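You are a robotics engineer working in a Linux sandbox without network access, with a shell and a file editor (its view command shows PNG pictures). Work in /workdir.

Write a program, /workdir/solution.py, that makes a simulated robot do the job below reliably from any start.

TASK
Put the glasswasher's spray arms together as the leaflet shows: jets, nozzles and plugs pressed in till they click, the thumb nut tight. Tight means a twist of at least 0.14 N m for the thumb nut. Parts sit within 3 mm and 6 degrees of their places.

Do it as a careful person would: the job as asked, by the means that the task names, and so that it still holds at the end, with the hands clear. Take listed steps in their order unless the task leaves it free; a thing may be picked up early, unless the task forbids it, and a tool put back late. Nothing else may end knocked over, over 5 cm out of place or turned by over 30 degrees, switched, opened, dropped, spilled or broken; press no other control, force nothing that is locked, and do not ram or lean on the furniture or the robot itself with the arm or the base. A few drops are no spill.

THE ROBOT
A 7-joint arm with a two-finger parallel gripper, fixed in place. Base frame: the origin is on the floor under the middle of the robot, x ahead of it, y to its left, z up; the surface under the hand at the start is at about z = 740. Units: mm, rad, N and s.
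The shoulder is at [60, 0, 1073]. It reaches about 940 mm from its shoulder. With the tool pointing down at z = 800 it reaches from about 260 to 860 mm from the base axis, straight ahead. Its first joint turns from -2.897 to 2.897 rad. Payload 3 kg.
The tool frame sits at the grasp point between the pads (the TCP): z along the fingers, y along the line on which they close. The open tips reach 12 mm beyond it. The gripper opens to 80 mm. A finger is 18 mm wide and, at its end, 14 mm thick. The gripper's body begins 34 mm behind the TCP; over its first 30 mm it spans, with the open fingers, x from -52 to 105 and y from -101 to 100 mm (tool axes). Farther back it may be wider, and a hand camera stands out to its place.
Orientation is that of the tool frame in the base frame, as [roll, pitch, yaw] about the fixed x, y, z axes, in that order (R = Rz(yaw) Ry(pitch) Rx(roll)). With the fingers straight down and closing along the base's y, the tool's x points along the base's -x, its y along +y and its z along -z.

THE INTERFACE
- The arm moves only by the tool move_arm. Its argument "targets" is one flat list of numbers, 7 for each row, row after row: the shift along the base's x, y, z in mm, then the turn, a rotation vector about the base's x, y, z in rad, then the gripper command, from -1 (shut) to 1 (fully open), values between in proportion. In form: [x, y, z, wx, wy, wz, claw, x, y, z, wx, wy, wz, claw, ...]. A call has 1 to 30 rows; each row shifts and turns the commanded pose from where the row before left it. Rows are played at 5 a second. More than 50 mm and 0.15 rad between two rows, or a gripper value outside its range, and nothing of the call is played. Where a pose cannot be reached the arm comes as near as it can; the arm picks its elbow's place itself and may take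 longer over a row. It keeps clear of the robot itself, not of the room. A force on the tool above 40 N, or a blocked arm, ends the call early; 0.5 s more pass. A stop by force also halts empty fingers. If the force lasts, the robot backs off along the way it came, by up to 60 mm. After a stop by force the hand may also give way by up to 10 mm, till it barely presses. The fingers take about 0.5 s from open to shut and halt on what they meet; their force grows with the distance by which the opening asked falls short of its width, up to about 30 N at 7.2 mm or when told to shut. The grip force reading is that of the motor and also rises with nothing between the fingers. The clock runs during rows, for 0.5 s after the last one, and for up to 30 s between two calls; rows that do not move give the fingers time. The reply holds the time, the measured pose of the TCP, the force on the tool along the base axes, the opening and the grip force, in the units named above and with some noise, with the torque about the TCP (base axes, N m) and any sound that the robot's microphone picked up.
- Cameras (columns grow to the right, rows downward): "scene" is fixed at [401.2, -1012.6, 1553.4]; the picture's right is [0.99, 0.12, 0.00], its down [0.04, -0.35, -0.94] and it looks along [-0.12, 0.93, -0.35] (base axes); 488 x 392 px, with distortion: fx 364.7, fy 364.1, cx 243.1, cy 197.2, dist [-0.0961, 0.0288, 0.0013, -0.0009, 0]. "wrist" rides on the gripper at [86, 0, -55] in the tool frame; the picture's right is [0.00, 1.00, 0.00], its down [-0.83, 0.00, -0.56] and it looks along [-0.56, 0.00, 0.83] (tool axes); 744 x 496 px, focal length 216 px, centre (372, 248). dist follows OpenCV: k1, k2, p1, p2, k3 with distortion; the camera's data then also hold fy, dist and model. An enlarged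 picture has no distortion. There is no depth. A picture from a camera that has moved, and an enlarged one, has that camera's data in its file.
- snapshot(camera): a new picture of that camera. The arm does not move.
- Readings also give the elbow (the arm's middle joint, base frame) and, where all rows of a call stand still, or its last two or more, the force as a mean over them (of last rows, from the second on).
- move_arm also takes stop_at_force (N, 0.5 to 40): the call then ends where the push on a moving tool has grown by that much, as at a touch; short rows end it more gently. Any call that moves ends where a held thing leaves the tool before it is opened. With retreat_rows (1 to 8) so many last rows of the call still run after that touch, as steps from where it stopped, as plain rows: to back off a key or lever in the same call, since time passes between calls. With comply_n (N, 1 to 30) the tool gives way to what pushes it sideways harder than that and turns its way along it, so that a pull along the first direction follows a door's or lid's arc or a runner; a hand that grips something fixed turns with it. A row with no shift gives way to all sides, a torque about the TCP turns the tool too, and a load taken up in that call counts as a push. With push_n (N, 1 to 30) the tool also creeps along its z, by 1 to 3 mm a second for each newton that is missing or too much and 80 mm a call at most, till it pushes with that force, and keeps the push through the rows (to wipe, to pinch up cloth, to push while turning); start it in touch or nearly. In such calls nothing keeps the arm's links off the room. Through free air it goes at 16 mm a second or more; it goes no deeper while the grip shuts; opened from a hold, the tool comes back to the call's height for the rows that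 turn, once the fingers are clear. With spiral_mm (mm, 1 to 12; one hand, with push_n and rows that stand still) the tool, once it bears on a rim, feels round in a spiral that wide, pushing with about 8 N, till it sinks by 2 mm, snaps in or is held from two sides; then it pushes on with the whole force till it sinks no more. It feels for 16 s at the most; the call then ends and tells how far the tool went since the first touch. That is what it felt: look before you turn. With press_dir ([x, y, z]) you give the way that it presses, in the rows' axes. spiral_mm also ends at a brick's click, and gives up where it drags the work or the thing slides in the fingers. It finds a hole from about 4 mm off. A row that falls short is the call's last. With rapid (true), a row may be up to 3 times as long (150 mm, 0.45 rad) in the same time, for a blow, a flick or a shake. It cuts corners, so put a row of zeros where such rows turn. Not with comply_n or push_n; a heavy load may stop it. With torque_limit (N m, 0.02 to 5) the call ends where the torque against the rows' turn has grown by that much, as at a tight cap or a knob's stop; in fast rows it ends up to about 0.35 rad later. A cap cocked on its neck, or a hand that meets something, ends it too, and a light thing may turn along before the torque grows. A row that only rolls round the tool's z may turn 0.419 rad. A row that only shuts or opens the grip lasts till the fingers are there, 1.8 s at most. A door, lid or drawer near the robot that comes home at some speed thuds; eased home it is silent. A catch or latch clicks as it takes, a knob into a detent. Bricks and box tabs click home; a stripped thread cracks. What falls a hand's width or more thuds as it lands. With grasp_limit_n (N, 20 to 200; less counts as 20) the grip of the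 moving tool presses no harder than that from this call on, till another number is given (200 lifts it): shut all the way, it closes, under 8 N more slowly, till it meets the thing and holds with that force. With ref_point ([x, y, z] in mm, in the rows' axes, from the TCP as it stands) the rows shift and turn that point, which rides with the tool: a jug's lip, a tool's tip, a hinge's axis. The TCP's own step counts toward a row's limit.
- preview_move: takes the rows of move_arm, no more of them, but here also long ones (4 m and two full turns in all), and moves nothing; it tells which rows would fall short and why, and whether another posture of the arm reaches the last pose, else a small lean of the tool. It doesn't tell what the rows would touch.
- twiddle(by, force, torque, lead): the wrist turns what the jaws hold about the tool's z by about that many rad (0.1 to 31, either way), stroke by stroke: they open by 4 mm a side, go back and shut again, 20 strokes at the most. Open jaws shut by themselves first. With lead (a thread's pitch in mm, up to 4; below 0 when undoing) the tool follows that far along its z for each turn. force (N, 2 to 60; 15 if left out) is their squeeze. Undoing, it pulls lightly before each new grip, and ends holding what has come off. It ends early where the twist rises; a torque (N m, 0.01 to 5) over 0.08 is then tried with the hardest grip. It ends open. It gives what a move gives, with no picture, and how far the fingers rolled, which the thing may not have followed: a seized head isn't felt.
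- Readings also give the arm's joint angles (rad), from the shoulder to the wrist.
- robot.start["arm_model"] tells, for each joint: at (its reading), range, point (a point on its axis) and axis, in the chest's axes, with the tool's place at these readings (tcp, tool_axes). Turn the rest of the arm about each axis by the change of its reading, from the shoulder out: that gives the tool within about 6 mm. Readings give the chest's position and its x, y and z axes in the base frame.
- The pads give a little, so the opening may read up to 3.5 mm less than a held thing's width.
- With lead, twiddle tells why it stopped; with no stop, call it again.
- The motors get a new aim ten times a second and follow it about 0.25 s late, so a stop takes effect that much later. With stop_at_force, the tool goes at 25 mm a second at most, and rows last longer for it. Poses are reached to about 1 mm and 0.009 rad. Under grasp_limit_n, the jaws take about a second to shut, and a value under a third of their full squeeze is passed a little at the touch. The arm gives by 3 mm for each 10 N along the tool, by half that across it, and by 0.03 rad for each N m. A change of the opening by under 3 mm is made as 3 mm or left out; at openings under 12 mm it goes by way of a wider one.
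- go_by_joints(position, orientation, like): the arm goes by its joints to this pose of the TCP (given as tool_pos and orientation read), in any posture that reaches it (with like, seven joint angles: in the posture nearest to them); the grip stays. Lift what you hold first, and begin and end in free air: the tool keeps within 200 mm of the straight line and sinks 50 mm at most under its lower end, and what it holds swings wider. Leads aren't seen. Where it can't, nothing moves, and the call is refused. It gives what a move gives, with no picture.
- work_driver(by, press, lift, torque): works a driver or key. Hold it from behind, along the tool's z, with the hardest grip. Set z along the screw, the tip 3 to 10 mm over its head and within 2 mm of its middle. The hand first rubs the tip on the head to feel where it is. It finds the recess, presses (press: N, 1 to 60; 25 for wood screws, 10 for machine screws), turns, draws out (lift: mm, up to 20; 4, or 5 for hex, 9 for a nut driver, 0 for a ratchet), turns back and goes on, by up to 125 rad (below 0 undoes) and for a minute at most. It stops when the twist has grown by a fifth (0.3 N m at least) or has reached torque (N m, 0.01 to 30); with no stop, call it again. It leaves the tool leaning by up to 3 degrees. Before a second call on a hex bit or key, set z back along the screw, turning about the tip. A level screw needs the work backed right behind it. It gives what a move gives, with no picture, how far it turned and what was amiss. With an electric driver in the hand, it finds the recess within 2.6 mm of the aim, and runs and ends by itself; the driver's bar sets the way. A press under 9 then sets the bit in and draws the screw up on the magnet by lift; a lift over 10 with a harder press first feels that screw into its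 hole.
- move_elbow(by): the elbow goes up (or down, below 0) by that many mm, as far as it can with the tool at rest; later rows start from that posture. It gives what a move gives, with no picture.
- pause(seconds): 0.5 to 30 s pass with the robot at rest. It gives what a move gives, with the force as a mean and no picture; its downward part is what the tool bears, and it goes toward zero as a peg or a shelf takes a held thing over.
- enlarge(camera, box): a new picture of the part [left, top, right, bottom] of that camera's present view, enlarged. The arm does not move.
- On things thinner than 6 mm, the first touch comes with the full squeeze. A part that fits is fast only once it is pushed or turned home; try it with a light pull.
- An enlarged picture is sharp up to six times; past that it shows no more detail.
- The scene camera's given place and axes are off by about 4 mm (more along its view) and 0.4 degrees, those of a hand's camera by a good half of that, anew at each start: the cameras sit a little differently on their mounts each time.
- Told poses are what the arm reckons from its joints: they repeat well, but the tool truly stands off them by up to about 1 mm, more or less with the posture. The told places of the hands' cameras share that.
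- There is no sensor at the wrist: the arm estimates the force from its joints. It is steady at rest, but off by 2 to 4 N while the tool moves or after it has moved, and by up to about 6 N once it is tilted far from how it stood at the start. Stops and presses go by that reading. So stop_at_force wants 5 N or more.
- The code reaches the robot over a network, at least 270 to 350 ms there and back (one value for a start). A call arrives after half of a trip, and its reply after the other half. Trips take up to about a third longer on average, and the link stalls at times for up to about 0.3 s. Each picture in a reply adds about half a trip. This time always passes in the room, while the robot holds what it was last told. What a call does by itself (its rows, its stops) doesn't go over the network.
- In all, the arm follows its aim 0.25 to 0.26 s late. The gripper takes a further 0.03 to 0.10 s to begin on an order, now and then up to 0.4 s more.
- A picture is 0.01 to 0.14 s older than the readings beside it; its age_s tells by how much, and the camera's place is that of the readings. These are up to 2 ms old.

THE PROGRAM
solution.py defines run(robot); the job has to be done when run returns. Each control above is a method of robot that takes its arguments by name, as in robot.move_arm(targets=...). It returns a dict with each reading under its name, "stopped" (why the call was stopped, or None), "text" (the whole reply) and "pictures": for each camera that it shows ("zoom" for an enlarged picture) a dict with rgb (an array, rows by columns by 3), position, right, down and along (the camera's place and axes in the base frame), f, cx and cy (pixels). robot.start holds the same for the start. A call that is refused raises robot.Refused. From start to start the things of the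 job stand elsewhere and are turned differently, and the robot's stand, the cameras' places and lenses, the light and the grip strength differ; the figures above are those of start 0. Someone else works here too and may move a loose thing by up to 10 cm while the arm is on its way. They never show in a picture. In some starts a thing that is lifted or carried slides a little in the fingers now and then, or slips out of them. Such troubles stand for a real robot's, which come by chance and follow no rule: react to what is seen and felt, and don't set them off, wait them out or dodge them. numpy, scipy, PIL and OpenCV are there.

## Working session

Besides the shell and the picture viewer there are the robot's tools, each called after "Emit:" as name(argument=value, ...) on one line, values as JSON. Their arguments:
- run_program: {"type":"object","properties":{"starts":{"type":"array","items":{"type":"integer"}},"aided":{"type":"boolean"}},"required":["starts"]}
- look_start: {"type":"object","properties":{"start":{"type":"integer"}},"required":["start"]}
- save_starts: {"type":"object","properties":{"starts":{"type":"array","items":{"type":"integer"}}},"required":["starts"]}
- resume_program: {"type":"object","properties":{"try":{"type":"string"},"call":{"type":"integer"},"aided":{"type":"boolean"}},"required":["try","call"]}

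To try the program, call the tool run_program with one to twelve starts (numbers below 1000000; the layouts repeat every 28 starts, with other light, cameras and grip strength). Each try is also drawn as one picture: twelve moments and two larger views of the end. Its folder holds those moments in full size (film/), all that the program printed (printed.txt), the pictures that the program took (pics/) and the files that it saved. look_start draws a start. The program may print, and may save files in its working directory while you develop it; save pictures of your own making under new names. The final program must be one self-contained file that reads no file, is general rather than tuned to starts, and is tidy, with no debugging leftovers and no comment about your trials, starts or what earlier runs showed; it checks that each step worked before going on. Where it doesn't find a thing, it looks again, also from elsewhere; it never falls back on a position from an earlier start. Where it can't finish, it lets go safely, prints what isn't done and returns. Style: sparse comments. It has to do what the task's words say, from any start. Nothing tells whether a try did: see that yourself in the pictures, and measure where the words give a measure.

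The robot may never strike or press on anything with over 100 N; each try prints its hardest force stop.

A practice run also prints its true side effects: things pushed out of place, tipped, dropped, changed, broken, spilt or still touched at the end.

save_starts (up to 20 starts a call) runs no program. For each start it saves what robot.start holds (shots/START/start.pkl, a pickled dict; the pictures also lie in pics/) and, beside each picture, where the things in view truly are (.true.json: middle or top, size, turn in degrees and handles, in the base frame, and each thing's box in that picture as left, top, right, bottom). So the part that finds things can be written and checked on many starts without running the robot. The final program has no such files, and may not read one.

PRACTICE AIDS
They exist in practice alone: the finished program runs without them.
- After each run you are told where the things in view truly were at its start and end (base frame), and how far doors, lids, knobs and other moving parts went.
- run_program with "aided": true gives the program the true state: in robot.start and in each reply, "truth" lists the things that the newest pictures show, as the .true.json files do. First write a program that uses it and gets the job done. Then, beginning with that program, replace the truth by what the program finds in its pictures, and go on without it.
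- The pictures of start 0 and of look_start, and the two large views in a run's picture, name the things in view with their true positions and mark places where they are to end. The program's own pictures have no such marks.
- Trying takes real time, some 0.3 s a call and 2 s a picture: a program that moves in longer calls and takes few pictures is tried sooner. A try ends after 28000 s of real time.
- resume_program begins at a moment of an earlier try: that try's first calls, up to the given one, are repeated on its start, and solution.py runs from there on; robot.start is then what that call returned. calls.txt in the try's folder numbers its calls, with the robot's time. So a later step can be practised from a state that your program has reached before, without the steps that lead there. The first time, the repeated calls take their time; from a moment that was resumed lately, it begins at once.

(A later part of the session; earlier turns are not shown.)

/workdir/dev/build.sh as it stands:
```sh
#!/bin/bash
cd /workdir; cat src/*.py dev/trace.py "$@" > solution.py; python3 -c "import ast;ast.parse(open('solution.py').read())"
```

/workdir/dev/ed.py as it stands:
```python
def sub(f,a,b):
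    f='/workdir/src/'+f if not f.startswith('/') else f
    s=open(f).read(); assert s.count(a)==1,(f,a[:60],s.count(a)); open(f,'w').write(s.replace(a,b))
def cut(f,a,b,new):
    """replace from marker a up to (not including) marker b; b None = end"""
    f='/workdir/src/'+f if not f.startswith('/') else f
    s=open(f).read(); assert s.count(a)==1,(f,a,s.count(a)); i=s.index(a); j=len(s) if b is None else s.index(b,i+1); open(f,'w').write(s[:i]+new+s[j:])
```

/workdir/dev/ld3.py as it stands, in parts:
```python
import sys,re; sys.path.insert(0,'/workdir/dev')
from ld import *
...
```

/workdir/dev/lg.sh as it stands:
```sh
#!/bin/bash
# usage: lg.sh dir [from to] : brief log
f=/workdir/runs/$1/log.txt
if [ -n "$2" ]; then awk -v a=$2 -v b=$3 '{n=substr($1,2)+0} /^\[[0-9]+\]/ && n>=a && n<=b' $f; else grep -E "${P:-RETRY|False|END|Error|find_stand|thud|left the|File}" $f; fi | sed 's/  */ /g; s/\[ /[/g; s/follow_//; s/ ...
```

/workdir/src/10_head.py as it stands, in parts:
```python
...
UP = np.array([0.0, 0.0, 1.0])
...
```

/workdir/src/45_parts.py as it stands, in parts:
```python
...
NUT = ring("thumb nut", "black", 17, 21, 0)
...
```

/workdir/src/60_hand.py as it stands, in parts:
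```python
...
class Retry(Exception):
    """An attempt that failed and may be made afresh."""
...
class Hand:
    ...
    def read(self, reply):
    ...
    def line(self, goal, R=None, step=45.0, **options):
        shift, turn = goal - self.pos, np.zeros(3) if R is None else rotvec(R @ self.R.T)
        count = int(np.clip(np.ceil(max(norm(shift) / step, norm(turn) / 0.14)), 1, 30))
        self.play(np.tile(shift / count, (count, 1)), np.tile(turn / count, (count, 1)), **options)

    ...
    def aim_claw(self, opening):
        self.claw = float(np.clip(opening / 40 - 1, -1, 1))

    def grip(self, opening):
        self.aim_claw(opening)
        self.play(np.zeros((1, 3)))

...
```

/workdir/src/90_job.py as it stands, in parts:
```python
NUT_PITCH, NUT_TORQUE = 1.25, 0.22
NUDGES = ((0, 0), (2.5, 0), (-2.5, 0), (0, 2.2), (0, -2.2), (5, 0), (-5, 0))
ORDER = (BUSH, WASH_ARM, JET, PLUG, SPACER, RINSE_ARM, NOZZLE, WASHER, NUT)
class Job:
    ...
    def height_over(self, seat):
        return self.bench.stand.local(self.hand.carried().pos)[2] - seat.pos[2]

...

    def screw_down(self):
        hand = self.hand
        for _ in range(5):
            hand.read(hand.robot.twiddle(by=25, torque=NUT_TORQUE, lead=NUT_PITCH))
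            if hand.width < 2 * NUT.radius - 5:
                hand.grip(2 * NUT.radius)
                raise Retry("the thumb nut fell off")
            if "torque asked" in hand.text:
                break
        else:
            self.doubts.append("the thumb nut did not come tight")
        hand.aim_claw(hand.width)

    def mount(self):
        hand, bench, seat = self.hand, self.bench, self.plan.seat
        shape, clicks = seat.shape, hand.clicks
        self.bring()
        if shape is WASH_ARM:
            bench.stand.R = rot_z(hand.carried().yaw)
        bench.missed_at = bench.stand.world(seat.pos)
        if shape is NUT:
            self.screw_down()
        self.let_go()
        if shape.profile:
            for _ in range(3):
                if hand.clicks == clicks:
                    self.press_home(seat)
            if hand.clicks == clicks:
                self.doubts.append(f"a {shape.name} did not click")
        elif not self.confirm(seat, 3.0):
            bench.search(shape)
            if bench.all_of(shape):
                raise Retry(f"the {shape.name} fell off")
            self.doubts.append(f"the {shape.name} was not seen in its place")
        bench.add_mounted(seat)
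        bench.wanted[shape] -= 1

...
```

```bash
cd /workdir && for s in 40 42 52 53; do echo "== $s"; P="RETRY|next_plan|lower_in|seated|take:|read:|END" W=170 dev/lg.sh 025_start$s | grep -v TOUCH; done
```

```text
== 40
[18] next_plan: clock 27.7 thrust washer [718.3 382.6 743.3] t0 s0.89 cost 2.08 w34 tilts 0/0 held [0. 0. 19.] lift 0.8 seat None at [484. 340. 739.] 
[27] take: w32.2 
[43] next_plan: clock 94.5 thrust washer [484. 341.1 738.2] t0 s0.65 cost 3.21 w34 tilts 45/45 held [-10. 0. 15.] lift 0.7 seat [0. 0.] at [477. 519. 773.] 
[52] take: w32.6 
[61] lower_in: True (0, 0) height 1.5 F[-2.9 -2.2 0.7] 
[65] seated: False thrust washer [478.2 516.3 771.9] t0 s0.95 d[-0.05 -0.26 -4.28] 
[69] seated: True thrust washer [478.9 515.9 774.5] t0 s0.85 d[-0.32 0.34 -1.78] 
[69] next_plan: clock 140.4 thumb nut [795.7 260.9 742.6] t0 s0.80 cost 0.05 w34 tilts 0/0 held [0. 0. 16.] lift 0.7 seat [0. 0.] at [479. 515. 856.] 
[78] take: w34.8 
[86] lower_in: False (np.float64(-0.19743679755683693), np.float64(-3.6613471776676607)) height 14.3 F[-0.1 1.1 1.2] 
[92] lower_in: False (np.float64(2.3025632024431633), np.float64(-3.6613471776676607)) height 14.1 F[-1.3 0.4 1.9] 
[98] lower_in: False (np.float64(-2.6974367975568367), np.float64(-3.6613471776676607)) height 14.5 F[-1.6 1.5 2.1] 
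[103] lower_in: True (np.float64(-0.19743679755683693), np.float64(-1.4613471776676605)) height 9.4 F[-2.2 0.4 1.9] 
[104] read: [481.1 515.8 885.1] F[-0.5 -0.5 0.2] w54.0 
[105] read: [479.9 516.7 889.4] F[-2. 1.2 -0.2] w52.2 
[106] read: [479.4 516. 888.3] F[-2.6 0.4 0.9] w51.4 the twist at the wrist rose to the torque asked for 
[110] seated: True thumb nut [478.3 516. 855. ] t0 s0.66 d[0.17 0.36 -0.53] 
END clock 373.1 cpu 24
== 42
[18] next_plan: clock 29.1 thrust washer [680.9 484.8 743.2] t0 s0.91 cost 2.44 w34 tilts 0/0 held [0. 0. 19.] lift 0.8 seat None at [428. 426. 739.] 
[27] take: w32.9 
[45] next_plan: clock 102.5 thrust washer [426.2 424.4 739.5] t0 s0.87 cost 2.34 w34 tilts 45/45 held [-10. 0. 15.] lift 0.7 seat [0. 0.] at [444. 627. 776.] (4s)
[56] take: w32.5 
[65] lower_in: True (0, 0) height -0.0 F[-1.7 -6.3 3.6] 
[69] seated: True thrust washer [444.2 626.1 775.3] t0 s0.95 d[0.23 0.24 -0.76] 
[69] next_plan: clock 150.8 thumb nut [791.5 375.9 744.1] t0 s0.85 cost 0.18 w34 tilts -30/-30 held [5. 0. 19.] lift 0.8 seat None at [428. 426. 739.] 
[82] take: w35.3 
[99] next_plan: clock 212.7 thumb nut [426.7 427.4 738.8] t0 s0.68 cost 0.02 w34 tilts 0/0 held [0. 0. 16.] lift 0.7 seat [0. 0.] at [444. 626. 856.] 
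[110] take: w35.0 
[118] lower_in: False (np.float64(2.6330756606636876), np.float64(2.551736077588145)) height 13.7 F[-1.3 -1.5 1.1] 
[124] lower_in: False (np.float64(5.133075660663687), np.float64(2.551736077588145)) height 13.4 F[0.2 -1.6 0.4] 
[130] lower_in: False (np.float64(0.1330756606636876), np.float64(2.551736077588145)) height 13.7 F[-1.4 -0.3 3.1] 
[136] lower_in: False (np.float64(2.6330756606636876), np.float64(4.751736077588145)) height 13.4 F[-0.9 -0.6 1.1] 
[142] lower_in: False (np.float64(2.6330756606636876), np.float64(0.3517360775881446)) height 13.6 F[0. -0.6 1.4] 
[148] lower_in: False (np.float64(7.633075660663687), np.float64(2.551736077588145)) height 14.3 F[-0.3 -0.4 2.3] 
[154] lower_in: False (np.float64(-2.3669243393363124), np.float64(2.551736077588145)) height 13.8 F[-1.4 -0.7 2.9] 
[156] RETRY in bring: the thumb nut does not go into its place | [442.1 628.5 931.4] w35.0 None
[164] lower_in: False (np.float64(2.6330756606636876), np.float64(2.551736077588145)) height 13.8 F[-1.3 -0.1 2.8] 
[170] lower_in: False (np.float64(5.133075660663687), np.float64(2.551736077588145)) height 13.7 F[-1.1 -1.9 1.5] 
[176] lower_in: True (np.float64(0.1330756606636876), np.float64(2.551736077588145)) height 9.7 F[2.6 1.9 1.7] 
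[177] read: [442.6 626.4 875.9] F[-0.2 -0.9 2.8] w54.2 
[178] read: [443.1 625.2 871.5] F[-0.8 -1.1 2.2] w52.1 
[179] read: [442.6 625.2 871.3] F[-0.3 -2. 3.5] w52.4 the twist at the wrist rose to the torque asked for 
[183] seated: True thumb nut [444.2 626. 856.2] t0 s0.61 d[0.51 0.13 0. ] 
END clock 507.4 cpu 32
== 52
[18] next_plan: clock 27.4 thrust washer [673.3 355.1 742.9] t0 s0.88 cost 3.86 w34 tilts 0/0 held [0. 0. 16.] lift 52.0 seat [0. 0.] at [377. 462. 776.] 
[27] take: w33.1 
[36] lower_in: True (0, 0) height 53.0 F[7. 9. 1.3] 
[40] seated: True thrust washer [378. 462.5 774.6] t0 s0.96 d[0.24 0.44 -1.37] 
[40] next_plan: clock 86.1 thumb nut [690.3 295. 743.4] t0 s0.82 cost 0.02 w34 tilts 0/0 held [0. 0. 16.] lift 0.7 seat [0. 0.] at [378. 462. 856.] 
[52] take: w34.2 
[60] lower_in: False (np.float64(-1.0495734147623808), np.float64(-3.5132378358813803)) height 13.9 F[1.2 -0.5 2.6] 
[66] lower_in: False (np.float64(1.4504265852376192), np.float64(-3.5132378358813803)) height 14.5 F[0.3 1.2 1.2] 
[72] lower_in: False (np.float64(-3.5495734147623805), np.float64(-3.5132378358813803)) height 14.8 F[0.7 0. 1. ] 
[78] lower_in: True (np.float64(-1.0495734147623808), np.float64(-1.31323783588138)) height 8.3 F[-0.9 4. 1.8] 
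[79] read: [377.4 461.9 875.5] F[0.9 0.6 1.5] w52.2 
[80] read: [378.1 462.3 872.5] F[0.7 0.6 0.6] w53.1 
[81] read: [378.2 460.4 872.2] F[0.9 1.3 1.6] w52.8 the twist at the wrist rose to the torque asked for 
[85] seated: True thumb nut [377.6 462.4 855.9] t0 s0.71 d[-0.12 0.61 0.21] 
END clock 316.6 cpu 26
== 53
[20] next_plan: clock 28.5 thrust washer [173.4 720.6 742.7] t0 s0.92 cost 3.88 w34 tilts 0/0 held [0. 0. 16.] lift 52.0 seat [0. 0.] at [19. 649. 775.] 
[29] take: w32.8 
[37] lower_in: True (0, 0) height 52.6 F[-2.1 0.7 3.2] 
[41] seated: True thrust washer [18. 649.3 774. ] t0 s0.92 d[-0.02 0.33 -1.85] 
[41] next_plan: clock 84.4 thumb nut [312.3 713.3 743.3] t0 s0.75 cost 0.02 w34 tilts 0/0 held [0. 0. 16.] lift 0.7 seat [0. 0.] at [18. 649. 856.] 
[53] take: w35.3 
[61] lower_in: False (np.float64(-3.6569953059805083), np.float64(-0.26613864146526134)) height 14.2 F[-2.2 0. 1.1] 
[67] lower_in: True (np.float64(-1.1569953059805083), np.float64(-0.26613864146526134)) height 9.5 F[-4.4 4.5 1.3] 
[68] read: [17.5 649. 880.1] F[-1.8 0.7 -0.8] w54.2 
[69] read: [16.9 649.5 876.4] F[-0.5 2.3 0.6] w54.0 
[70] read: [17.1 649. 875.3] F[-0.7 0.4 0.8] w53.5 the twist at the wrist rose to the torque asked for 
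[74] seated: True thumb nut [19. 649.2 855.2] t0 s0.67 d[0.68 0.21 -0.56] 
END clock 290.2 cpu 23
```

```bash
cd /workdir && ls runs/025_start40 | head -30 | tr '\n' ' '; awk '{n=substr($1,2)+0} n>=101 && n<=108' runs/025_start40/full.txt | sed 's/  */ /g'; grep screw_down runs/025_start40/log.txt; tail -12 runs/025_start40/calls.txt | cut -c1-260; grep -h -A3 "lower_in: True" runs/025_start4[02]/log.txt | grep -c . ; W=200 dev/lg.sh 025_start40 95 103
```

```text
calls.txt film film.png full.txt log.txt pics printed.txt solution.py v0002.pkl v0004.pkl v0005.pkl v0006.pkl v0008.pkl v0010.pkl v0012.pkl v0014.pkl v0016.pkl v0018.pkl v0021.pkl v0023.pkl v0030.pkl v0037.pkl v0039.pkl v0041.pkl v0043.pkl v0046.pkl v0048.pkl v0055.pkl v0058.pkl v0065.pkl [102] 192.9 [479.3 514.6 890. ] F[-1.6 1.9 0.8] M[-0.2 -0.19 -0.02] w34.8 
[103] 195.7 [479.5 515.6 881.1] F[-2.2 0.4 1.9] M[ 0.06 -0.22 -0.13] w34.8 
[104] 261.3 [481.1 515.8 885.1] F[-0.5 -0.5 0.2] M[ 0.17 -0.09 -0.05] w54.0 
[105] 324.2 [479.9 516.7 889.4] F[-2. 1.2 -0.2] M[-0.11 -0.07 -0.08] w52.2 
[106] 367.0 [479.4 516. 888.3] F[-2.6 0.4 0.9] M[-0.11 -0.18 -0.35] w51.4 the twist at the wrist rose to the torqu
[107] 368.1 [479.4 516. 888.3] F[-2.6 0.1 0.8] M[-0.08 -0.18 -0.35] w58.5 
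[108] 369.6 [479.6 515.5 908.6] F[-2.3 1.5 0.6] M[-0.23 -0.16 -0.18] w58.5 
[106] screw_down: clock: 367.0 | tool_pos: [479.4, 516.0, 888.3] | orientation: [3.129, 0.012, -2.122] | force: [-2.6, 0.4, 0.9] | mean force: [-2.53, 0.3, 0.79] | moment: [-0.11, -0.18, -0.35] | width: 51.4 | gripper_force: 0.1 | joint angles: [0.667, 0.576, 0.246, 1.761, -0.164, 0.815, -0.035] | elbow: [235.9, 163.9, 1293.9] | chest position: [0.0, -0.2, 1073.0] | chest axes: [[1.0, 0.0, 0.0], [0.0, 1.0, 0.0], [0.0, 0.0, 1.0]] | fingers rolled: 4.555 | strokes: 4 | stopped: the twist at the wrist rose to the to 
100 191.0 s move_arm
101 191.4 s enlarge
102 192.9 s move_arm
103 195.7 s move_arm
104 261.3 s twiddle
105 324.2 s twiddle
106 367.0 s twiddle
107 368.1 s move_arm
108 369.6 s move_arm
109 370.8 s move_arm
110 371.2 s enlarge
111 373.1 s move_arm
19
[95] load: d[-0.26 0.2 -0.26] r2.1 s0.94 
[95] stand: True d[0.03 0.09 -0.08] r[0.04 0.03 0. ] s0.91 
[97] read: [482.2 514.7 886. ] F[-1.9 1.3 2. ] w34.8 TOUCH
[98] read: [482.1 514.6 886. ] F[-1.6 1.5 2.1] w34.8 TOUCH
[98] lower_in: False (np.float64(-2.6974367975568367), np.float64(-3.6613471776676607)) height 14.5 F[-1.6 1.5 2.1] 
[101] load: d[0.08 -0.04 0.11] r0.0 s0.91 
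[101] stand: True d[0.1 -0.16 -0.2 ] r[-0.06 -0.05 -0. ] s0.88 
[103] lower_in: True (np.float64(-0.19743679755683693), np.float64(-1.4613471776676605)) height 9.4 F[-2.2 0.4 1.9] 
```

View /workdir/runs/025_start40/film.png

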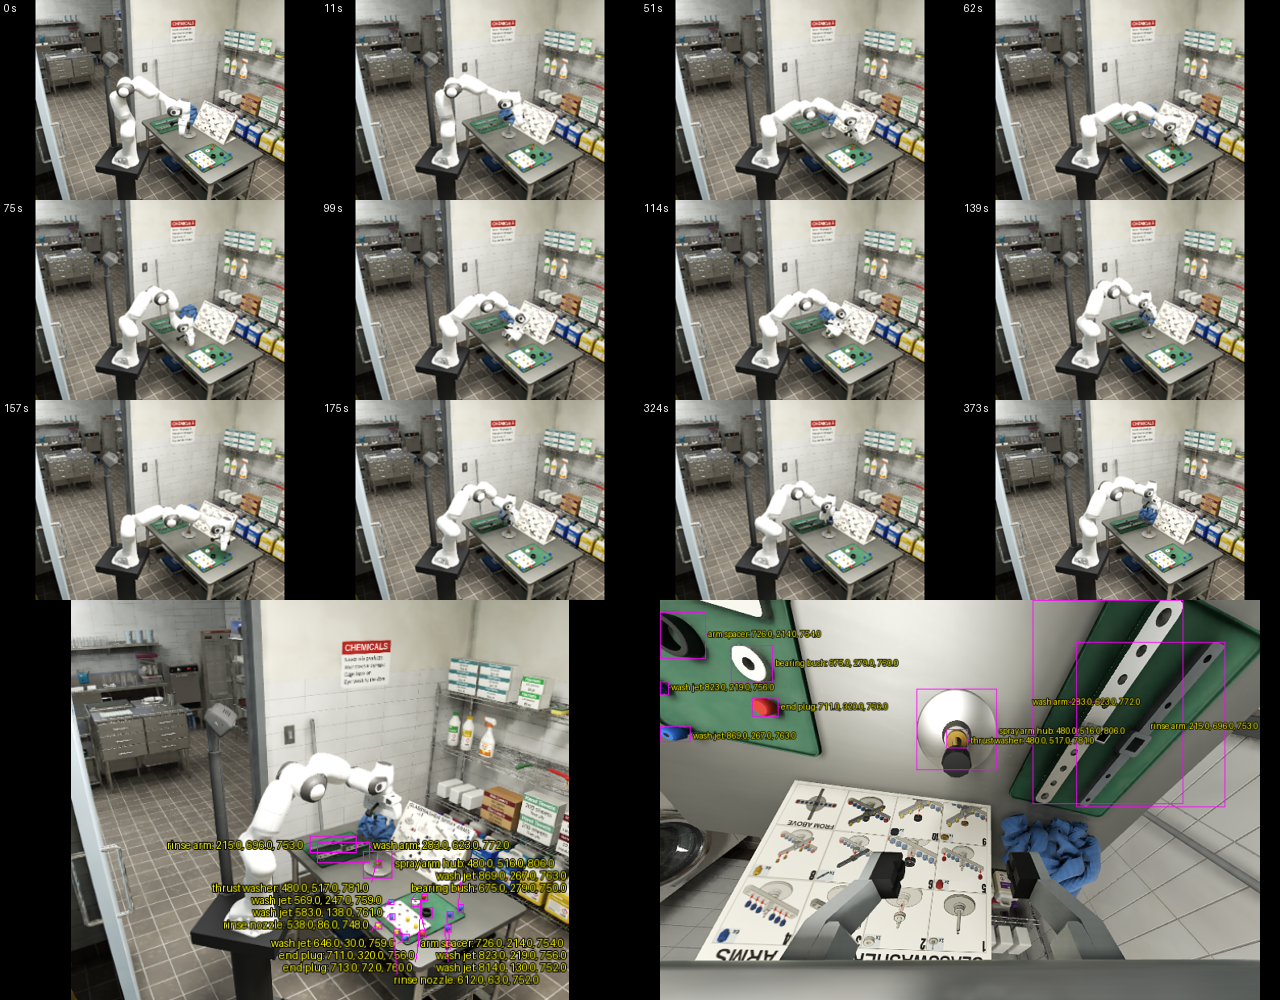

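```bash
cd /workdir && cat > /tmp/e9.py <<'E'
import sys; sys.path.insert(0,'/workdir/dev')
from ed import *
sub('90_job.py','NUDGES = ((0, 0), (2.5, 0), (-2.5, 0), (0, 2.2), (0, -2.2), (5, 0), (-5, 0))','NUDGES = ((0, 0), (2.5, 0), (-2.5, 0), (1.3, 2.2), (-1.3, -2.2), (-1.3, 2.2), (1.3, -2.2), (5, 0), (-5, 0))')
cut('90_job.py','    def screw_down(','    def mount(','''    def screw_down(self):
        """Turns the nut two turns at a time, setting the jaws square on it again in between."""
        hand = self.hand
        start, thread = hand.pos, self.height_over(self.plan.seat)
        for turns in range(2, 21, 2):
            hand.read(hand.robot.twiddle(by=4 * np.pi, torque=NUT_TORQUE, lead=NUT_PITCH))
            hand.aim_claw(max(hand.width, 2 * NUT.radius + 10))
            if hand.width < 2 * NUT.radius - 5:
                hand.grip(2 * NUT.radius)
                raise Retry("the thumb nut fell off")
            if "torque asked" in hand.text:
                return
            hand.line(start - min(NUT_PITCH * turns, thread - 2) * UP, step=3.0)
        self.doubts.append("the thumb nut did not come tight")

''')
E
python3 /tmp/e9.py; dev/build.sh; cp -r src /tmp/src_026
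```

```text
(no output)
```

Emit:
run_program(starts=[54,55,56,57,58,59,60,61,62,63,64,65])

```text
start 54: the program ran to its end; ended at 1200 s after 453 calls; force stops 0; side effects: none; picture: runs/026_start54/film.png
truly, at the start (base frame, mm): spray arm hub middle [32.0, 580.0, 806.0], turned -57.0 degrees; wash arm middle [-216.0, 602.0, 772.0], turned 92.0 degrees; rinse arm middle [-319.0, 573.0, 753.0], turned -99.0 degrees; bearing bush middle [322.0, 720.0, 750.0], turned -48.0 degrees; arm spacer middle [469.0, 675.0, 754.0], turned 78.0 degrees; thrust washer middle [534.0, 690.0, 745.0], turned 165.0 degrees; wash jet middle [219.0, 748.0, 752.0], turned -134.0 degrees; wash jet middle [365.0, 460.0, 761.0], turned 0.0 degrees; wash jet middle [447.0, 590.0, 756.0], turned -78.0 degrees; wash jet middle [365.0, 505.0, 761.0], turned 0.0 degrees; wash jet middle [215.0, 567.0, 752.0], turned -14.0 degrees; wash jet middle [246.0, 634.0, 752.0], turned -4.0 degrees; end plug middle [420.0, 801.0, 752.0], turned -62.0 degrees; end plug middle [391.0, 630.0, 756.0], turned -42.0 degrees; rinse nozzle middle [415.0, 460.0, 762.0], turned 0.0 degrees; rinse nozzle middle [500.0, 523.0, 757.0], turned 78.0 degrees
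truly, at the end (base frame, mm): spray arm hub middle [32.0, 580.0, 806.0], turned -57.0 degrees; wash arm middle [31.0, 580.0, 816.0], turned 58.0 degrees; arm spacer middle [178.0, 473.0, 750.0], turned 60.0 degrees; thrust washer middle [200.0, 593.0, 745.0], turned 33.0 degrees; wash jet middle [-7.0, 518.0, 812.0], turned -23.0 degrees; wash jet middle [-25.0, 490.0, 812.0], turned 35.0 degrees; wash jet middle [87.0, 670.0, 812.0], turned 23.0 degrees; end plug middle [478.0, 813.0, 752.0], turned -62.0 degrees; end plug middle [105.0, 698.0, 811.0], turned -22.0 degrees; rinse nozzle middle [415.0, 460.0, 762.0], turned 0.0 degrees; rinse nozzle middle [500.0, 523.0, 757.0], turned 78.0 degrees; rinse nozzle middle [495.0, 428.0, 752.0], turned -100.0 degrees; rinse nozzle middle [360.0, 430.0, 752.0], turned 109.0 degrees; thumb nut middle [314.0, 615.0, 754.0], turned -161.0 degrees; jet tray middle [390.0, 585.0, 749.0], turned 0.0 degrees; spray arm leaflet middle [152.0, 896.0, 873.0], turned 6.0 degrees
Not done: there is no way to take the end plug; not fitted: 1 x rinse arm, 1 x arm spacer, 1 x thrust washer, 1 x thumb nut, 1 x end plug, 4 x rinse nozzle

start 55: the program ran to its end; ended at 935 s after 472 calls; force stops 0; side effects: none; picture: runs/026_start55/film.png
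truly, at the start (base frame, mm): spray arm hub middle [337.0, 487.0, 806.0], turned -120.0 degrees; wash arm middle [163.0, 607.0, 772.0], turned 38.0 degrees; rinse arm middle [102.0, 686.0, 753.0], turned 38.0 degrees; bearing bush middle [580.0, 281.0, 750.0], turned -15.0 degrees; arm spacer middle [663.0, 165.0, 754.0], turned 41.0 degrees; thrust washer middle [649.0, 296.0, 749.0], turned -49.0 degrees; wash jet middle [459.0, 296.0, 751.0], turned -97.0 degrees; wash jet middle [518.0, 37.0, 760.0], turned 149.0 degrees; wash jet middle [528.0, 144.0, 761.0], turned -49.0 degrees; wash jet middle [436.0, 180.0, 759.0], turned 151.0 degrees; wash jet middle [510.0, 300.0, 752.0], turned 106.0 degrees; end plug middle [707.0, 18.0, 752.0], turned -153.0 degrees; end plug middle [799.0, 184.0, 763.0], turned 44.0 degrees; rinse nozzle middle [462.0, 97.0, 757.0], turned -8.0 degrees; rinse nozzle middle [566.0, -1.0, 752.0], turned -90.0 degrees; rinse nozzle middle [561.0, 106.0, 762.0], turned -49.0 degrees
truly, at the end (base frame, mm): spray arm hub middle [337.0, 487.0, 806.0], turned -120.0 degrees; wash arm middle [337.0, 487.0, 816.0], turned 61.0 degrees; rinse arm middle [219.0, 626.0, 764.0], turned 21.0 degrees; bearing bush middle [338.0, 486.0, 782.0], turned 70.0 degrees; arm spacer middle [337.0, 487.0, 818.0], turned 113.0 degrees; thrust washer middle [649.0, 296.0, 749.0], turned -49.0 degrees; wash jet middle [373.0, 550.0, 812.0], turned 149.0 degrees; wash jet middle [357.0, 522.0, 812.0], turned -26.0 degrees; wash jet middle [301.0, 423.0, 812.0], turned 153.0 degrees; wash jet middle [285.0, 394.0, 812.0], turned -1.0 degrees; wash jet middle [389.0, 579.0, 812.0], turned -127.0 degrees; wash jet middle [318.0, 452.0, 812.0], turned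 -49.0 degrees; end plug middle [269.0, 365.0, 811.0], turned -104.0 degrees; end plug middle [405.0, 608.0, 811.0], turned 123.0 degrees; rinse nozzle middle [462.0, 97.0, 757.0], turned -8.0 degrees; rinse nozzle middle [566.0, -1.0, 753.0], turned -90.0 degrees
Not done: there is no way to take the rinse arm; not fitted: 1 x rinse arm, 1 x thrust washer, 1 x thumb nut, 4 x rinse nozzle

start 56: the program ran to its end; ended at 1540 s after 739 calls; force stops 0; side effects: none; picture: runs/026_start56/film.png
truly, at the start (base frame, mm): spray arm hub middle [484.0, 575.0, 806.0], turned 6.0 degrees; wash arm middle [291.0, 711.0, 772.0], turned 48.0 degrees; rinse arm middle [217.0, 778.0, 753.0], turned 48.0 degrees; bearing bush middle [745.0, 373.0, 750.0], turned 105.0 degrees; arm spacer middle [759.0, 279.0, 754.0], turned 31.0 degrees; thrust washer middle [713.0, 431.0, 749.0], turned -77.0 degrees; wash jet middle [806.0, 194.0, 752.0], turned 133.0 degrees; wash jet middle [583.0, 209.0, 761.0], turned -45.0 degrees; wash jet middle [773.0, 216.0, 754.0], turned -63.0 degrees; wash jet middle [615.0, 240.0, 761.0], turned -45.0 degrees; wash jet middle [770.0, 157.0, 752.0], turned -92.0 degrees; wash jet middle [532.0, 326.0, 752.0], turned -115.0 degrees; end plug middle [844.0, 322.0, 756.0], turned 79.0 degrees; end plug middle [629.0, 393.0, 763.0], turned 78.0 degrees; rinse nozzle middle [556.0, 191.0, 752.0], turned 75.0 degrees; thumb nut middle [696.0, 336.0, 754.0], turned 133.0 degrees
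truly, at the end (base frame, mm): spray arm hub middle [484.0, 575.0, 806.0], turned 6.0 degrees; wash arm middle [484.0, 576.0, 816.0], turned 60.0 degrees; rinse arm middle [484.0, 576.0, 837.0], turned -30.0 degrees; bearing bush middle [484.0, 576.0, 782.0], turned -51.0 degrees; arm spacer middle [484.0, 576.0, 818.0], turned 68.0 degrees; thrust washer middle [484.0, 576.0, 851.0], turned -19.0 degrees; wash jet middle [448.0, 513.0, 812.0], turned -143.0 degrees; wash jet middle [431.0, 484.0, 812.0], turned -23.0 degrees; wash jet middle [464.0, 541.0, 812.0], turned -94.0 degrees; wash jet middle [504.0, 611.0, 812.0], turned 26.0 degrees; wash jet middle [520.0, 639.0, 812.0], turned -19.0 degrees; wash jet middle [537.0, 668.0, 812.0], turned 139.0 degrees; end plug middle [415.0, 455.0, 811.0], turned -58.0 degrees; end plug middle [553.0, 697.0, 811.0], turned -75.0 degrees; rinse nozzle middle [593.0, 514.0, 850.0], turned -152.0 degrees; rinse nozzle middle [541.0, 544.0, 850.0], turned -97.0 degrees
The spray arms are assembled.

start 57: the program ran to its end; ended at 1451 s after 709 calls; force stops 0; side effects: none; picture: runs/026_start57/film.png
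truly, at the start (base frame, mm): spray arm hub middle [297.0, 482.0, 806.0], turned -65.0 degrees; wash arm middle [241.0, 652.0, 772.0], turned -139.0 degrees; rinse arm middle [160.0, 745.0, 753.0], turned 44.0 degrees; bearing bush middle [600.0, 359.0, 750.0], turned -48.0 degrees; arm spacer middle [668.0, 285.0, 754.0], turned -48.0 degrees; thrust washer middle [744.0, 268.0, 749.0], turned -177.0 degrees; wash jet middle [669.0, 458.0, 756.0], turned -18.0 degrees; wash jet middle [502.0, 221.0, 761.0], turned -48.0 degrees; wash jet middle [654.0, 372.0, 756.0], turned 132.0 degrees; wash jet middle [580.0, 109.0, 754.0], turned -64.0 degrees; wash jet middle [659.0, 347.0, 754.0], turned 146.0 degrees; wash jet middle [581.0, 415.0, 756.0], turned 122.0 degrees; end plug middle [714.0, 174.0, 752.0], turned 106.0 degrees; end plug middle [519.0, 355.0, 756.0], turned -151.0 degrees; rinse nozzle middle [486.0, 190.0, 752.0], turned 54.0 degrees; rinse nozzle middle [550.0, 127.0, 752.0], turned 42.0 degrees
truly, at the end (base frame, mm): spray arm hub middle [298.0, 482.0, 806.0], turned -65.0 degrees; wash arm middle [298.0, 482.0, 816.0], turned 179.0 degrees; rinse arm middle [298.0, 482.0, 837.0], turned 89.0 degrees; bearing bush middle [298.0, 482.0, 782.0], turned -132.0 degrees; arm spacer middle [298.0, 483.0, 818.0], turned -180.0 degrees; thrust washer middle [297.0, 482.0, 851.0], turned -71.0 degrees; wash jet middle [404.0, 480.0, 812.0], turned -19.0 degrees; wash jet middle [192.0, 484.0, 812.0], turned -36.0 degrees; wash jet middle [338.0, 481.0, 812.0], turned 130.0 degrees; wash jet middle [371.0, 481.0, 812.0], turned -118.0 degrees; wash jet middle [225.0, 483.0, 812.0], turned 64.0 degrees; wash jet middle [258.0, 483.0, 812.0],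 turned -128.0 degrees; end plug middle [437.0, 480.0, 811.0], turned 127.0 degrees; end plug middle [159.0, 484.0, 811.0], turned 126.0 degrees; rinse nozzle middle [299.0, 547.0, 850.0], turned 92.0 degrees; rinse nozzle middle [297.0, 417.0, 850.0], turned 114.0 degrees
The spray arms are assembled.

start 58: the program ran to its end; ended at 18 s after 11 calls; force stops 0; side effects: none; picture: runs/026_start58/film.png
truly, at the start (base frame, mm): spray arm hub middle [-3.0, 690.0, 806.0], turned 30.0 degrees; wash arm middle [-266.0, 591.0, 772.0], turned 99.0 degrees; rinse arm middle [-375.0, 557.0, 753.0], turned -85.0 degrees; bearing bush middle [185.0, 662.0, 750.0], turned -119.0 degrees; arm spacer middle [321.0, 637.0, 754.0], turned -140.0 degrees; thrust washer middle [159.0, 733.0, 749.0], turned -10.0 degrees; wash jet middle [175.0, 574.0, 761.0], turned 157.0 degrees; wash jet middle [215.0, 479.0, 761.0], turned -6.0 degrees; wash jet middle [382.0, 665.0, 763.0], turned -118.0 degrees; wash jet middle [356.0, 510.0, 756.0], turned 72.0 degrees; wash jet middle [137.0, 602.0, 756.0], turned 25.0 degrees; wash jet middle [255.0, 763.0, 756.0], turned 2.0 degrees; end plug middle [120.0, 424.0, 752.0], turned 170.0 degrees; end plug middle [323.0, 559.0, 761.0], turned -6.0 degrees; rinse nozzle middle [209.0, 444.0, 754.0], turned 26.0 degrees; rinse nozzle middle [247.0, 444.0, 752.0], turned 103.0 degrees
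truly, at the end (base frame, mm): spray arm hub middle [-3.0, 690.0, 806.0], turned 30.0 degrees; bearing bush middle [185.0, 662.0, 750.0], turned -119.0 degrees; arm spacer middle [321.0, 637.0, 754.0], turned -140.0 degrees; thrust washer middle [159.0, 733.0, 749.0], turned -10.0 degrees; wash jet middle [175.0, 574.0, 761.0], turned 157.0 degrees; wash jet middle [215.0, 479.0, 761.0], turned -6.0 degrees; wash jet middle [382.0, 665.0, 763.0], turned -118.0 degrees; wash jet middle [356.0, 510.0, 756.0], turned 72.0 degrees; wash jet middle [137.0, 602.0, 756.0], turned 25.0 degrees; wash jet middle [255.0, 763.0, 756.0], turned 2.0 degrees; end plug middle [323.0, 559.0, 761.0], turned -6.0 degrees; rinse nozzle middle [209.0, 444.0, 754.0], turned 26.0 degrees; rinse nozzle middle [247.0, 444.0, 752.0], turned 103.0 degrees; rinse nozzle middle [269.0, 519.0, 762.0], turned -6.0 degrees; rinse nozzle middle [335.0, 438.0, 753.0], turned 108.0 degrees; thumb nut middle [321.0, 738.0, 754.0], turned -100.0 degrees
Not done: the two trays were not found; not fitted: 1 x wash arm, 1 x rinse arm, 1 x bearing bush, 1 x arm spacer, 1 x thrust washer, 1 x thumb nut, 6 x wash jet, 2 x end plug, 4 x rinse nozzle

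start 59: the program ran to its end; ended at 1399 s after 728 calls; force stops 1, the hardest at 49 N; side effects: none; picture: runs/026_start59/film.png
truly, at the start (base frame, mm): spray arm hub middle [488.0, 526.0, 806.0], turned 98.0 degrees; wash arm middle [315.0, 616.0, 772.0], turned 45.0 degrees; rinse arm middle [244.0, 700.0, 753.0], turned 24.0 degrees; bearing bush middle [636.0, 287.0, 750.0], turned -18.0 degrees; arm spacer middle [741.0, 273.0, 754.0], turned -133.0 degrees; thrust washer middle [498.0, 291.0, 745.0], turned -54.0 degrees; wash jet middle [781.0, 328.0, 755.0], turned 27.0 degrees; wash jet middle [548.0, 173.0, 761.0], turned -45.0 degrees; wash jet middle [556.0, 349.0, 752.0], turned -162.0 degrees; wash jet middle [580.0, 205.0, 761.0], turned -45.0 degrees; wash jet middle [707.0, 95.0, 752.0], turned -74.0 degrees; wash jet middle [724.0, 369.0, 756.0], turned 173.0 degrees; end plug middle [832.0, 219.0, 752.0], turned -29.0 degrees; rinse nozzle middle [600.0, 77.0, 752.0], turned 45.0 degrees; rinse nozzle middle [619.0, 103.0, 762.0], turned -45.0 degrees; rinse nozzle middle [548.0, 131.0, 752.0], turned -136.0 degrees
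truly, at the end (base frame, mm): spray arm hub middle [489.0, 526.0, 806.0], turned 98.0 degrees; wash arm middle [489.0, 525.0, 816.0], turned -8.0 degrees; rinse arm middle [489.0, 526.0, 837.0], turned 82.0 degrees; bearing bush middle [489.0, 526.0, 782.0], turned -114.0 degrees; arm spacer middle [489.0, 526.0, 818.0], turned -107.0 degrees; thrust washer middle [489.0, 526.0, 851.0], turned 35.0 degrees; wash jet middle [449.0, 531.0, 812.0], turned -125.0 degrees; wash jet middle [384.0, 540.0, 812.0], turned -43.0 degrees; wash jet middle [529.0, 520.0, 812.0], turned -100.0 degrees; wash jet middle [594.0, 511.0, 812.0], turned -43.0 degrees; wash jet middle [417.0, 535.0, 812.0], turned -40.0 degrees; wash jet middle [561.0, 516.0, 812.0], turned -173.0 degrees; end plug middle [351.0, 544.0, 811.0], turned -143.0 degrees; end plug middle [627.0, 507.0, 811.0], turned -100.0 degrees; rinse nozzle middle [481.0, 461.0, 850.0], turned -101.0 degrees; rinse nozzle middle [506.0, 650.0, 850.0], turned 17.0 degrees
The spray arms are assembled.

start 60: the program ran to its end; ended at 1372 s after 684 calls; force stops 1, the hardest at 40 N; side effects: none; picture: runs/026_start60/film.png
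truly, at the start (base frame, mm): spray arm hub middle [386.0, 486.0, 806.0], turned 180.0 degrees; wash arm middle [83.0, 672.0, 772.0], turned -133.0 degrees; rinse arm middle [48.0, 719.0, 753.0], turned 46.0 degrees; bearing bush middle [535.0, 238.0, 750.0], turned 120.0 degrees; arm spacer middle [561.0, 10.0, 750.0], turned 31.0 degrees; thrust washer middle [585.0, 330.0, 749.0], turned -45.0 degrees; wash jet middle [386.0, 262.0, 751.0], turned 46.0 degrees; wash jet middle [442.0, 138.0, 761.0], turned -45.0 degrees; wash jet middle [680.0, 382.0, 752.0], turned 77.0 degrees; wash jet middle [433.0, 100.0, 760.0], turned 179.0 degrees; wash jet middle [484.0, 288.0, 755.0], turned 7.0 degrees; wash jet middle [674.0, 188.0, 754.0], turned 37.0 degrees; end plug middle [586.0, 361.0, 759.0], turned -173.0 degrees; end plug middle [708.0, 222.0, 756.0], turned -28.0 degrees; rinse nozzle middle [475.0, 171.0, 762.0], turned 167.0 degrees; rinse nozzle middle [513.0, 67.0, 762.0], turned -45.0 degrees
truly, at the end (base frame, mm): spray arm hub middle [386.0, 486.0, 806.0], turned 179.0 degrees; wash arm middle [386.0, 485.0, 816.0], turned -179.0 degrees; rinse arm middle [386.0, 485.0, 837.0], turned 91.0 degrees; bearing bush middle [386.0, 486.0, 782.0], turned 145.0 degrees; arm spacer middle [386.0, 485.0, 818.0], turned 92.0 degrees; thrust washer middle [386.0, 485.0, 851.0], turned -19.0 degrees; wash jet middle [426.0, 486.0, 812.0], turned -2.0 degrees; wash jet middle [459.0, 487.0, 812.0], turned -36.0 degrees; wash jet middle [492.0, 487.0, 812.0], turned 81.0 degrees; wash jet middle [313.0, 484.0, 812.0], turned -166.0 degrees; wash jet middle [280.0, 483.0, 812.0], turned -36.0 degrees; wash jet middle [346.0, 484.0, 812.0], turned 120.0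 degrees; end plug middle [247.0, 482.0, 811.0], turned -69.0 degrees; end plug middle [525.0, 488.0, 811.0], turned -15.0 degrees; rinse nozzle middle [384.0, 610.0, 850.0], turned -151.0 degrees; rinse nozzle middle [389.0, 360.0, 850.0], turned -4.0 degrees
The spray arms are assembled.

start 61: the program ran to its end; ended at 1647 s after 864 calls; force stops 1, the hardest at 40 N; side effects: none; picture: runs/026_start61/film.png
truly, at the start (base frame, mm): spray arm hub middle [499.0, 552.0, 806.0], turned -17.0 degrees; wash arm middle [259.0, 758.0, 772.0], turned 40.0 degrees; rinse arm middle [195.0, 835.0, 753.0], turned 40.0 degrees; bearing bush middle [675.0, 451.0, 750.0], turned 129.0 degrees; arm spacer middle [746.0, 350.0, 754.0], turned -45.0 degrees; thrust washer middle [750.0, 469.0, 749.0], turned -82.0 degrees; wash jet middle [607.0, 417.0, 756.0], turned 177.0 degrees; wash jet middle [578.0, 236.0, 756.0], turned -152.0 degrees; wash jet middle [676.0, 178.0, 756.0], turned -121.0 degrees; wash jet middle [674.0, 363.0, 756.0], turned 125.0 degrees; wash jet middle [528.0, 392.0, 752.0], turned -151.0 degrees; end plug middle [725.0, 412.0, 756.0], turned 133.0 degrees; end plug middle [781.0, 310.0, 756.0], turned -169.0 degrees; rinse nozzle middle [557.0, 262.0, 759.0], turned 34.0 degrees; rinse nozzle middle [714.0, 218.0, 752.0], turned 130.0 degrees; rinse nozzle middle [651.0, 276.0, 762.0], turned -45.0 degrees
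truly, at the end (base frame, mm): spray arm hub middle [499.0, 552.0, 806.0], turned -17.0 degrees; wash arm middle [499.0, 553.0, 816.0], turned 50.0 degrees; rinse arm middle [499.0, 552.0, 837.0], turned -40.0 degrees; bearing bush middle [499.0, 552.0, 782.0], turned -27.0 degrees; arm spacer middle [499.0, 553.0, 818.0], turned 16.0 degrees; thrust washer middle [499.0, 552.0, 851.0], turned 64.0 degrees; wash jet middle [545.0, 609.0, 812.0], turned 168.0 degrees; wash jet middle [566.0, 634.0, 812.0], turned -150.0 degrees; wash jet middle [473.0, 522.0, 812.0], turned -15.0 degrees; wash jet middle [524.0, 584.0, 812.0], turned 48.0 degrees; wash jet middle [452.0, 496.0, 812.0], turned 129.0 degrees; wash jet middle [431.0, 471.0, 812.0], turned -65.0 degrees; end plug middle [588.0, 660.0, 811.0], turned -164.0 degrees; end plug middle [410.0, 446.0, 811.0], turned -118.0 degrees; rinse nozzle middle [548.0, 510.0, 850.0], turned -67.0 degrees; rinse nozzle middle [449.0, 594.0, 850.0], turned -128.0 degrees
Not done: the part is not where it was; not fitted: 1 x thumb nut

start 62: the program ran to its end; ended at 1286 s after 645 calls; force stops 0; side effects: none; picture: runs/026_start62/film.png
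truly, at the start (base frame, mm): spray arm hub middle [70.0, 608.0, 806.0], turned 26.0 degrees; wash arm middle [-220.0, 636.0, 772.0], turned 93.0 degrees; bearing bush middle [345.0, 680.0, 750.0], turned -141.0 degrees; arm spacer middle [474.0, 679.0, 754.0], turned -112.0 degrees; thrust washer middle [375.0, 784.0, 749.0], turned -15.0 degrees; wash jet middle [450.0, 791.0, 756.0], turned -63.0 degrees; wash jet middle [365.0, 510.0, 761.0], turned 0.0 degrees; wash jet middle [245.0, 596.0, 752.0], turned -142.0 degrees; wash jet middle [409.0, 476.0, 756.0], turned 48.0 degrees; wash jet middle [327.0, 467.0, 763.0], turned 19.0 degrees; wash jet middle [500.0, 762.0, 756.0], turned 50.0 degrees; end plug middle [544.0, 589.0, 755.0], turned 28.0 degrees; end plug middle [314.0, 758.0, 756.0], turned 2.0 degrees; rinse nozzle middle [415.0, 510.0, 762.0], turned 0.0 degrees; rinse nozzle middle [465.0, 510.0, 762.0], turned 0.0 degrees; rinse nozzle middle [415.0, 555.0, 762.0], turned 0.0 degrees
truly, at the end (base frame, mm): spray arm hub middle [70.0, 608.0, 806.0], turned 25.0 degrees; wash arm middle [69.0, 608.0, 816.0], turned 38.0 degrees; rinse arm middle [69.0, 608.0, 837.0], turned 128.0 degrees; bearing bush middle [70.0, 608.0, 782.0], turned -34.0 degrees; arm spacer middle [69.0, 608.0, 818.0], turned 154.0 degrees; thrust washer middle [70.0, 608.0, 851.0], turned 167.0 degrees; wash jet middle [101.0, 633.0, 812.0], turned 118.0 degrees; wash jet middle [12.0, 563.0, 812.0], turned -10.0 degrees; wash jet middle [127.0, 653.0, 812.0], turned -69.0 degrees; wash jet middle [153.0, 673.0, 812.0], turned 36.0 degrees; wash jet middle [-14.0, 543.0, 812.0], turned 32.0 degrees; wash jet middle [38.0, 583.0, 812.0], turned -7.0 degrees; end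 plug middle [-40.0, 522.0, 811.0], turned -120.0 degrees; end plug middle [179.0, 693.0, 811.0], turned -128.0 degrees; rinse nozzle middle [146.0, 509.0, 850.0], turned 33.0 degrees; rinse nozzle middle [-7.0, 707.0, 850.0], turned 50.0 degrees
The spray arms are assembled.

start 63: the program ran to its end; ended at 1835 s after 725 calls; force stops 0; side effects: none; picture: runs/026_start63/film.png
truly, at the start (base frame, mm): spray arm hub middle [156.0, 542.0, 806.0], turned -88.0 degrees; wash arm middle [-117.0, 589.0, 772.0], turned 90.0 degrees; rinse arm middle [-217.0, 588.0, 753.0], turned 90.0 degrees; bearing bush middle [367.0, 630.0, 750.0], turned -43.0 degrees; arm spacer middle [468.0, 595.0, 754.0], turned 92.0 degrees; thrust washer middle [364.0, 705.0, 749.0], turned 130.0 degrees; wash jet middle [261.0, 406.0, 750.0], turned 168.0 degrees; wash jet middle [408.0, 457.0, 761.0], turned -2.0 degrees; wash jet middle [428.0, 660.0, 754.0], turned 173.0 degrees; wash jet middle [409.0, 502.0, 761.0], turned -2.0 degrees; wash jet middle [351.0, 777.0, 750.0], turned -1.0 degrees; wash jet middle [609.0, 680.0, 752.0], turned 40.0 degrees; end plug middle [322.0, 484.0, 757.0], turned -136.0 degrees; end plug middle [548.0, 525.0, 760.0], turned -65.0 degrees; rinse nozzle middle [444.0, 426.0, 752.0], turned 59.0 degrees; rinse nozzle middle [485.0, 426.0, 752.0], turned 85.0 degrees
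truly, at the end (base frame, mm): spray arm hub middle [156.0, 542.0, 806.0], turned -88.0 degrees; wash arm middle [157.0, 542.0, 816.0], turned 31.0 degrees; rinse arm middle [157.0, 542.0, 837.0], turned 122.0 degrees; bearing bush middle [156.0, 542.0, 782.0], turned -49.0 degrees; arm spacer middle [157.0, 542.0, 818.0], turned 120.0 degrees; thrust washer middle [364.0, 705.0, 749.0], turned 130.0 degrees; wash jet middle [191.0, 563.0, 812.0], turned -93.0 degrees; wash jet middle [123.0, 521.0, 812.0], turned 126.0 degrees; wash jet middle [95.0, 504.0, 812.0], turned -109.0 degrees; wash jet middle [219.0, 580.0, 812.0], turned -4.0 degrees; wash jet middle [66.0, 487.0, 812.0], turned -91.0 degrees; wash jet middle [247.0, 597.0, 812.0], turned 111.0 degrees; end plug middle [38.0, 470.0, 811.0], turned -69.0 degrees; end plug middle [275.0, 615.0, 811.0], turned 7.0 degrees; rinse nozzle middle [444.0, 426.0, 752.0], turned 59.0 degrees; rinse nozzle middle [485.0, 426.0, 752.0], turned 85.0 degrees
Not done: there is no way to take the rinse nozzle; not fitted: 1 x thrust washer, 1 x thumb nut, 2 x rinse nozzle

start 64: the program ran to its end; ended at 1448 s after 697 calls; force stops 0; side effects: none; picture: runs/026_start64/film.png
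truly, at the start (base frame, mm): spray arm hub middle [-14.0, 626.0, 806.0], turned -127.0 degrees; wash arm middle [-222.0, 620.0, 772.0], turned 89.0 degrees; rinse arm middle [-322.0, 621.0, 753.0], turned 89.0 degrees; bearing bush middle [189.0, 556.0, 746.0], turned 142.0 degrees; arm spacer middle [435.0, 779.0, 754.0], turned 104.0 degrees; thrust washer middle [445.0, 644.0, 749.0], turned 45.0 degrees; wash jet middle [392.0, 650.0, 756.0], turned 158.0 degrees; wash jet middle [315.0, 510.0, 761.0], turned 0.0 degrees; wash jet middle [485.0, 565.0, 752.0], turned -25.0 degrees; wash jet middle [315.0, 555.0, 761.0], turned 0.0 degrees; wash jet middle [242.0, 796.0, 756.0], turned 125.0 degrees; wash jet middle [438.0, 696.0, 756.0], turned 71.0 degrees; end plug middle [196.0, 620.0, 752.0], turned -136.0 degrees; end plug middle [271.0, 698.0, 756.0], turned 46.0 degrees; rinse nozzle middle [350.0, 476.0, 756.0], turned 94.0 degrees; rinse nozzle middle [432.0, 480.0, 752.0], turned 79.0 degrees
truly, at the end (base frame, mm): spray arm hub middle [-14.0, 627.0, 806.0], turned -127.0 degrees; wash arm middle [-14.0, 627.0, 816.0], turned 39.0 degrees; rinse arm middle [-14.0, 627.0, 837.0], turned 129.0 degrees; bearing bush middle [-14.0, 627.0, 782.0], turned 70.0 degrees; arm spacer middle [-15.0, 627.0, 818.0], turned -37.0 degrees; thrust washer middle [-14.0, 626.0, 851.0], turned 132.0 degrees; wash jet middle [42.0, 673.0, 812.0], turned 172.0 degrees; wash jet middle [-97.0, 560.0, 812.0], turned 16.0 degrees; wash jet middle [-71.0, 581.0, 812.0], turned 14.0 degrees; wash jet middle [68.0, 694.0, 812.0], turned 16.0 degrees; wash jet middle [17.0, 652.0, 812.0], turned -54.0 degrees; wash jet middle [-45.0, 602.0, 812.0], turned 77.0 degrees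; end plug middle [94.0, 715.0, 811.0], turned -72.0 degrees; end plug middle [-122.0, 540.0, 811.0], turned 6.0 degrees; rinse nozzle middle [-55.0, 678.0, 850.0], turned -138.0 degrees; rinse nozzle middle [27.0, 576.0, 850.0], turned -107.0 degrees
The spray arms are assembled.

start 65: the program ran to its end; ended at 1252 s after 599 calls; force stops 0; side effects: none; picture: runs/026_start65/film.png
truly, at the start (base frame, mm): spray arm hub middle [62.0, 548.0, 806.0], turned -122.0 degrees; wash arm middle [-265.0, 553.0, 772.0], turned 94.0 degrees; rinse arm middle [-364.0, 545.0, 753.0], turned 94.0 degrees; bearing bush middle [194.0, 493.0, 746.0], turned 1.0 degrees; arm spacer middle [399.0, 604.0, 754.0], turned 179.0 degrees; thrust washer middle [293.0, 619.0, 749.0], turned -43.0 degrees; wash jet middle [315.0, 410.0, 761.0], turned 0.0 degrees; wash jet middle [336.0, 366.0, 763.0], turned 73.0 degrees; end plug middle [482.0, 674.0, 752.0], turned -43.0 degrees; end plug middle [228.0, 404.0, 756.0], turned -118.0 degrees; rinse nozzle middle [365.0, 410.0, 762.0], turned 0.0 degrees; rinse nozzle middle [450.0, 450.0, 752.0], turned 1.0 degrees; rinse nozzle middle [365.0, 455.0, 762.0], turned 0.0 degrees; rinse nozzle middle [372.0, 379.0, 752.0], turned 92.0 degrees; thumb nut middle [412.0, 676.0, 754.0], turned 103.0 degrees; jet tray middle [340.0, 535.0, 749.0], turned 0.0 degrees
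truly, at the end (base frame, mm): spray arm hub middle [62.0, 548.0, 806.0], turned -122.0 degrees; wash arm middle [62.0, 549.0, 816.0], turned 109.0 degrees; rinse arm middle [-364.0, 545.0, 753.0], turned 94.0 degrees; bearing bush middle [62.0, 548.0, 782.0], turned -109.0 degrees; arm spacer middle [399.0, 604.0, 754.0], turned 179.0 degrees; thrust washer middle [293.0, 619.0, 749.0], turned -43.0 degrees; wash jet middle [49.0, 586.0, 812.0], turned -3.0 degrees; wash jet middle [-134.0, 528.0, 750.0], turned 151.0 degrees; wash jet middle [95.0, 448.0, 812.0], turned 179.0 degrees; wash jet middle [336.0, 366.0, 763.0], turned 73.0 degrees; wash jet middle [38.0, 618.0, 812.0], turned -98.0 degrees; wash jet middle [85.0, 479.0, 812.0], turned 161.0 degrees; end plug middle [482.0, 674.0, 752.0], turned -43.0 degrees; end plug middle [228.0, 404.0, 756.0], turned -118.0 degrees; rinse nozzle middle [365.0, 455.0, 762.0], turned 0.0 degrees; thumb nut middle [412.0, 676.0, 754.0], turned 103.0 degrees
Not done: the wash jet cannot be brought to its place; not fitted: 1 x rinse arm, 1 x arm spacer, 1 x thrust washer, 1 x thumb nut, 2 x wash jet, 2 x end plug, 4 x rinse nozzle
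```

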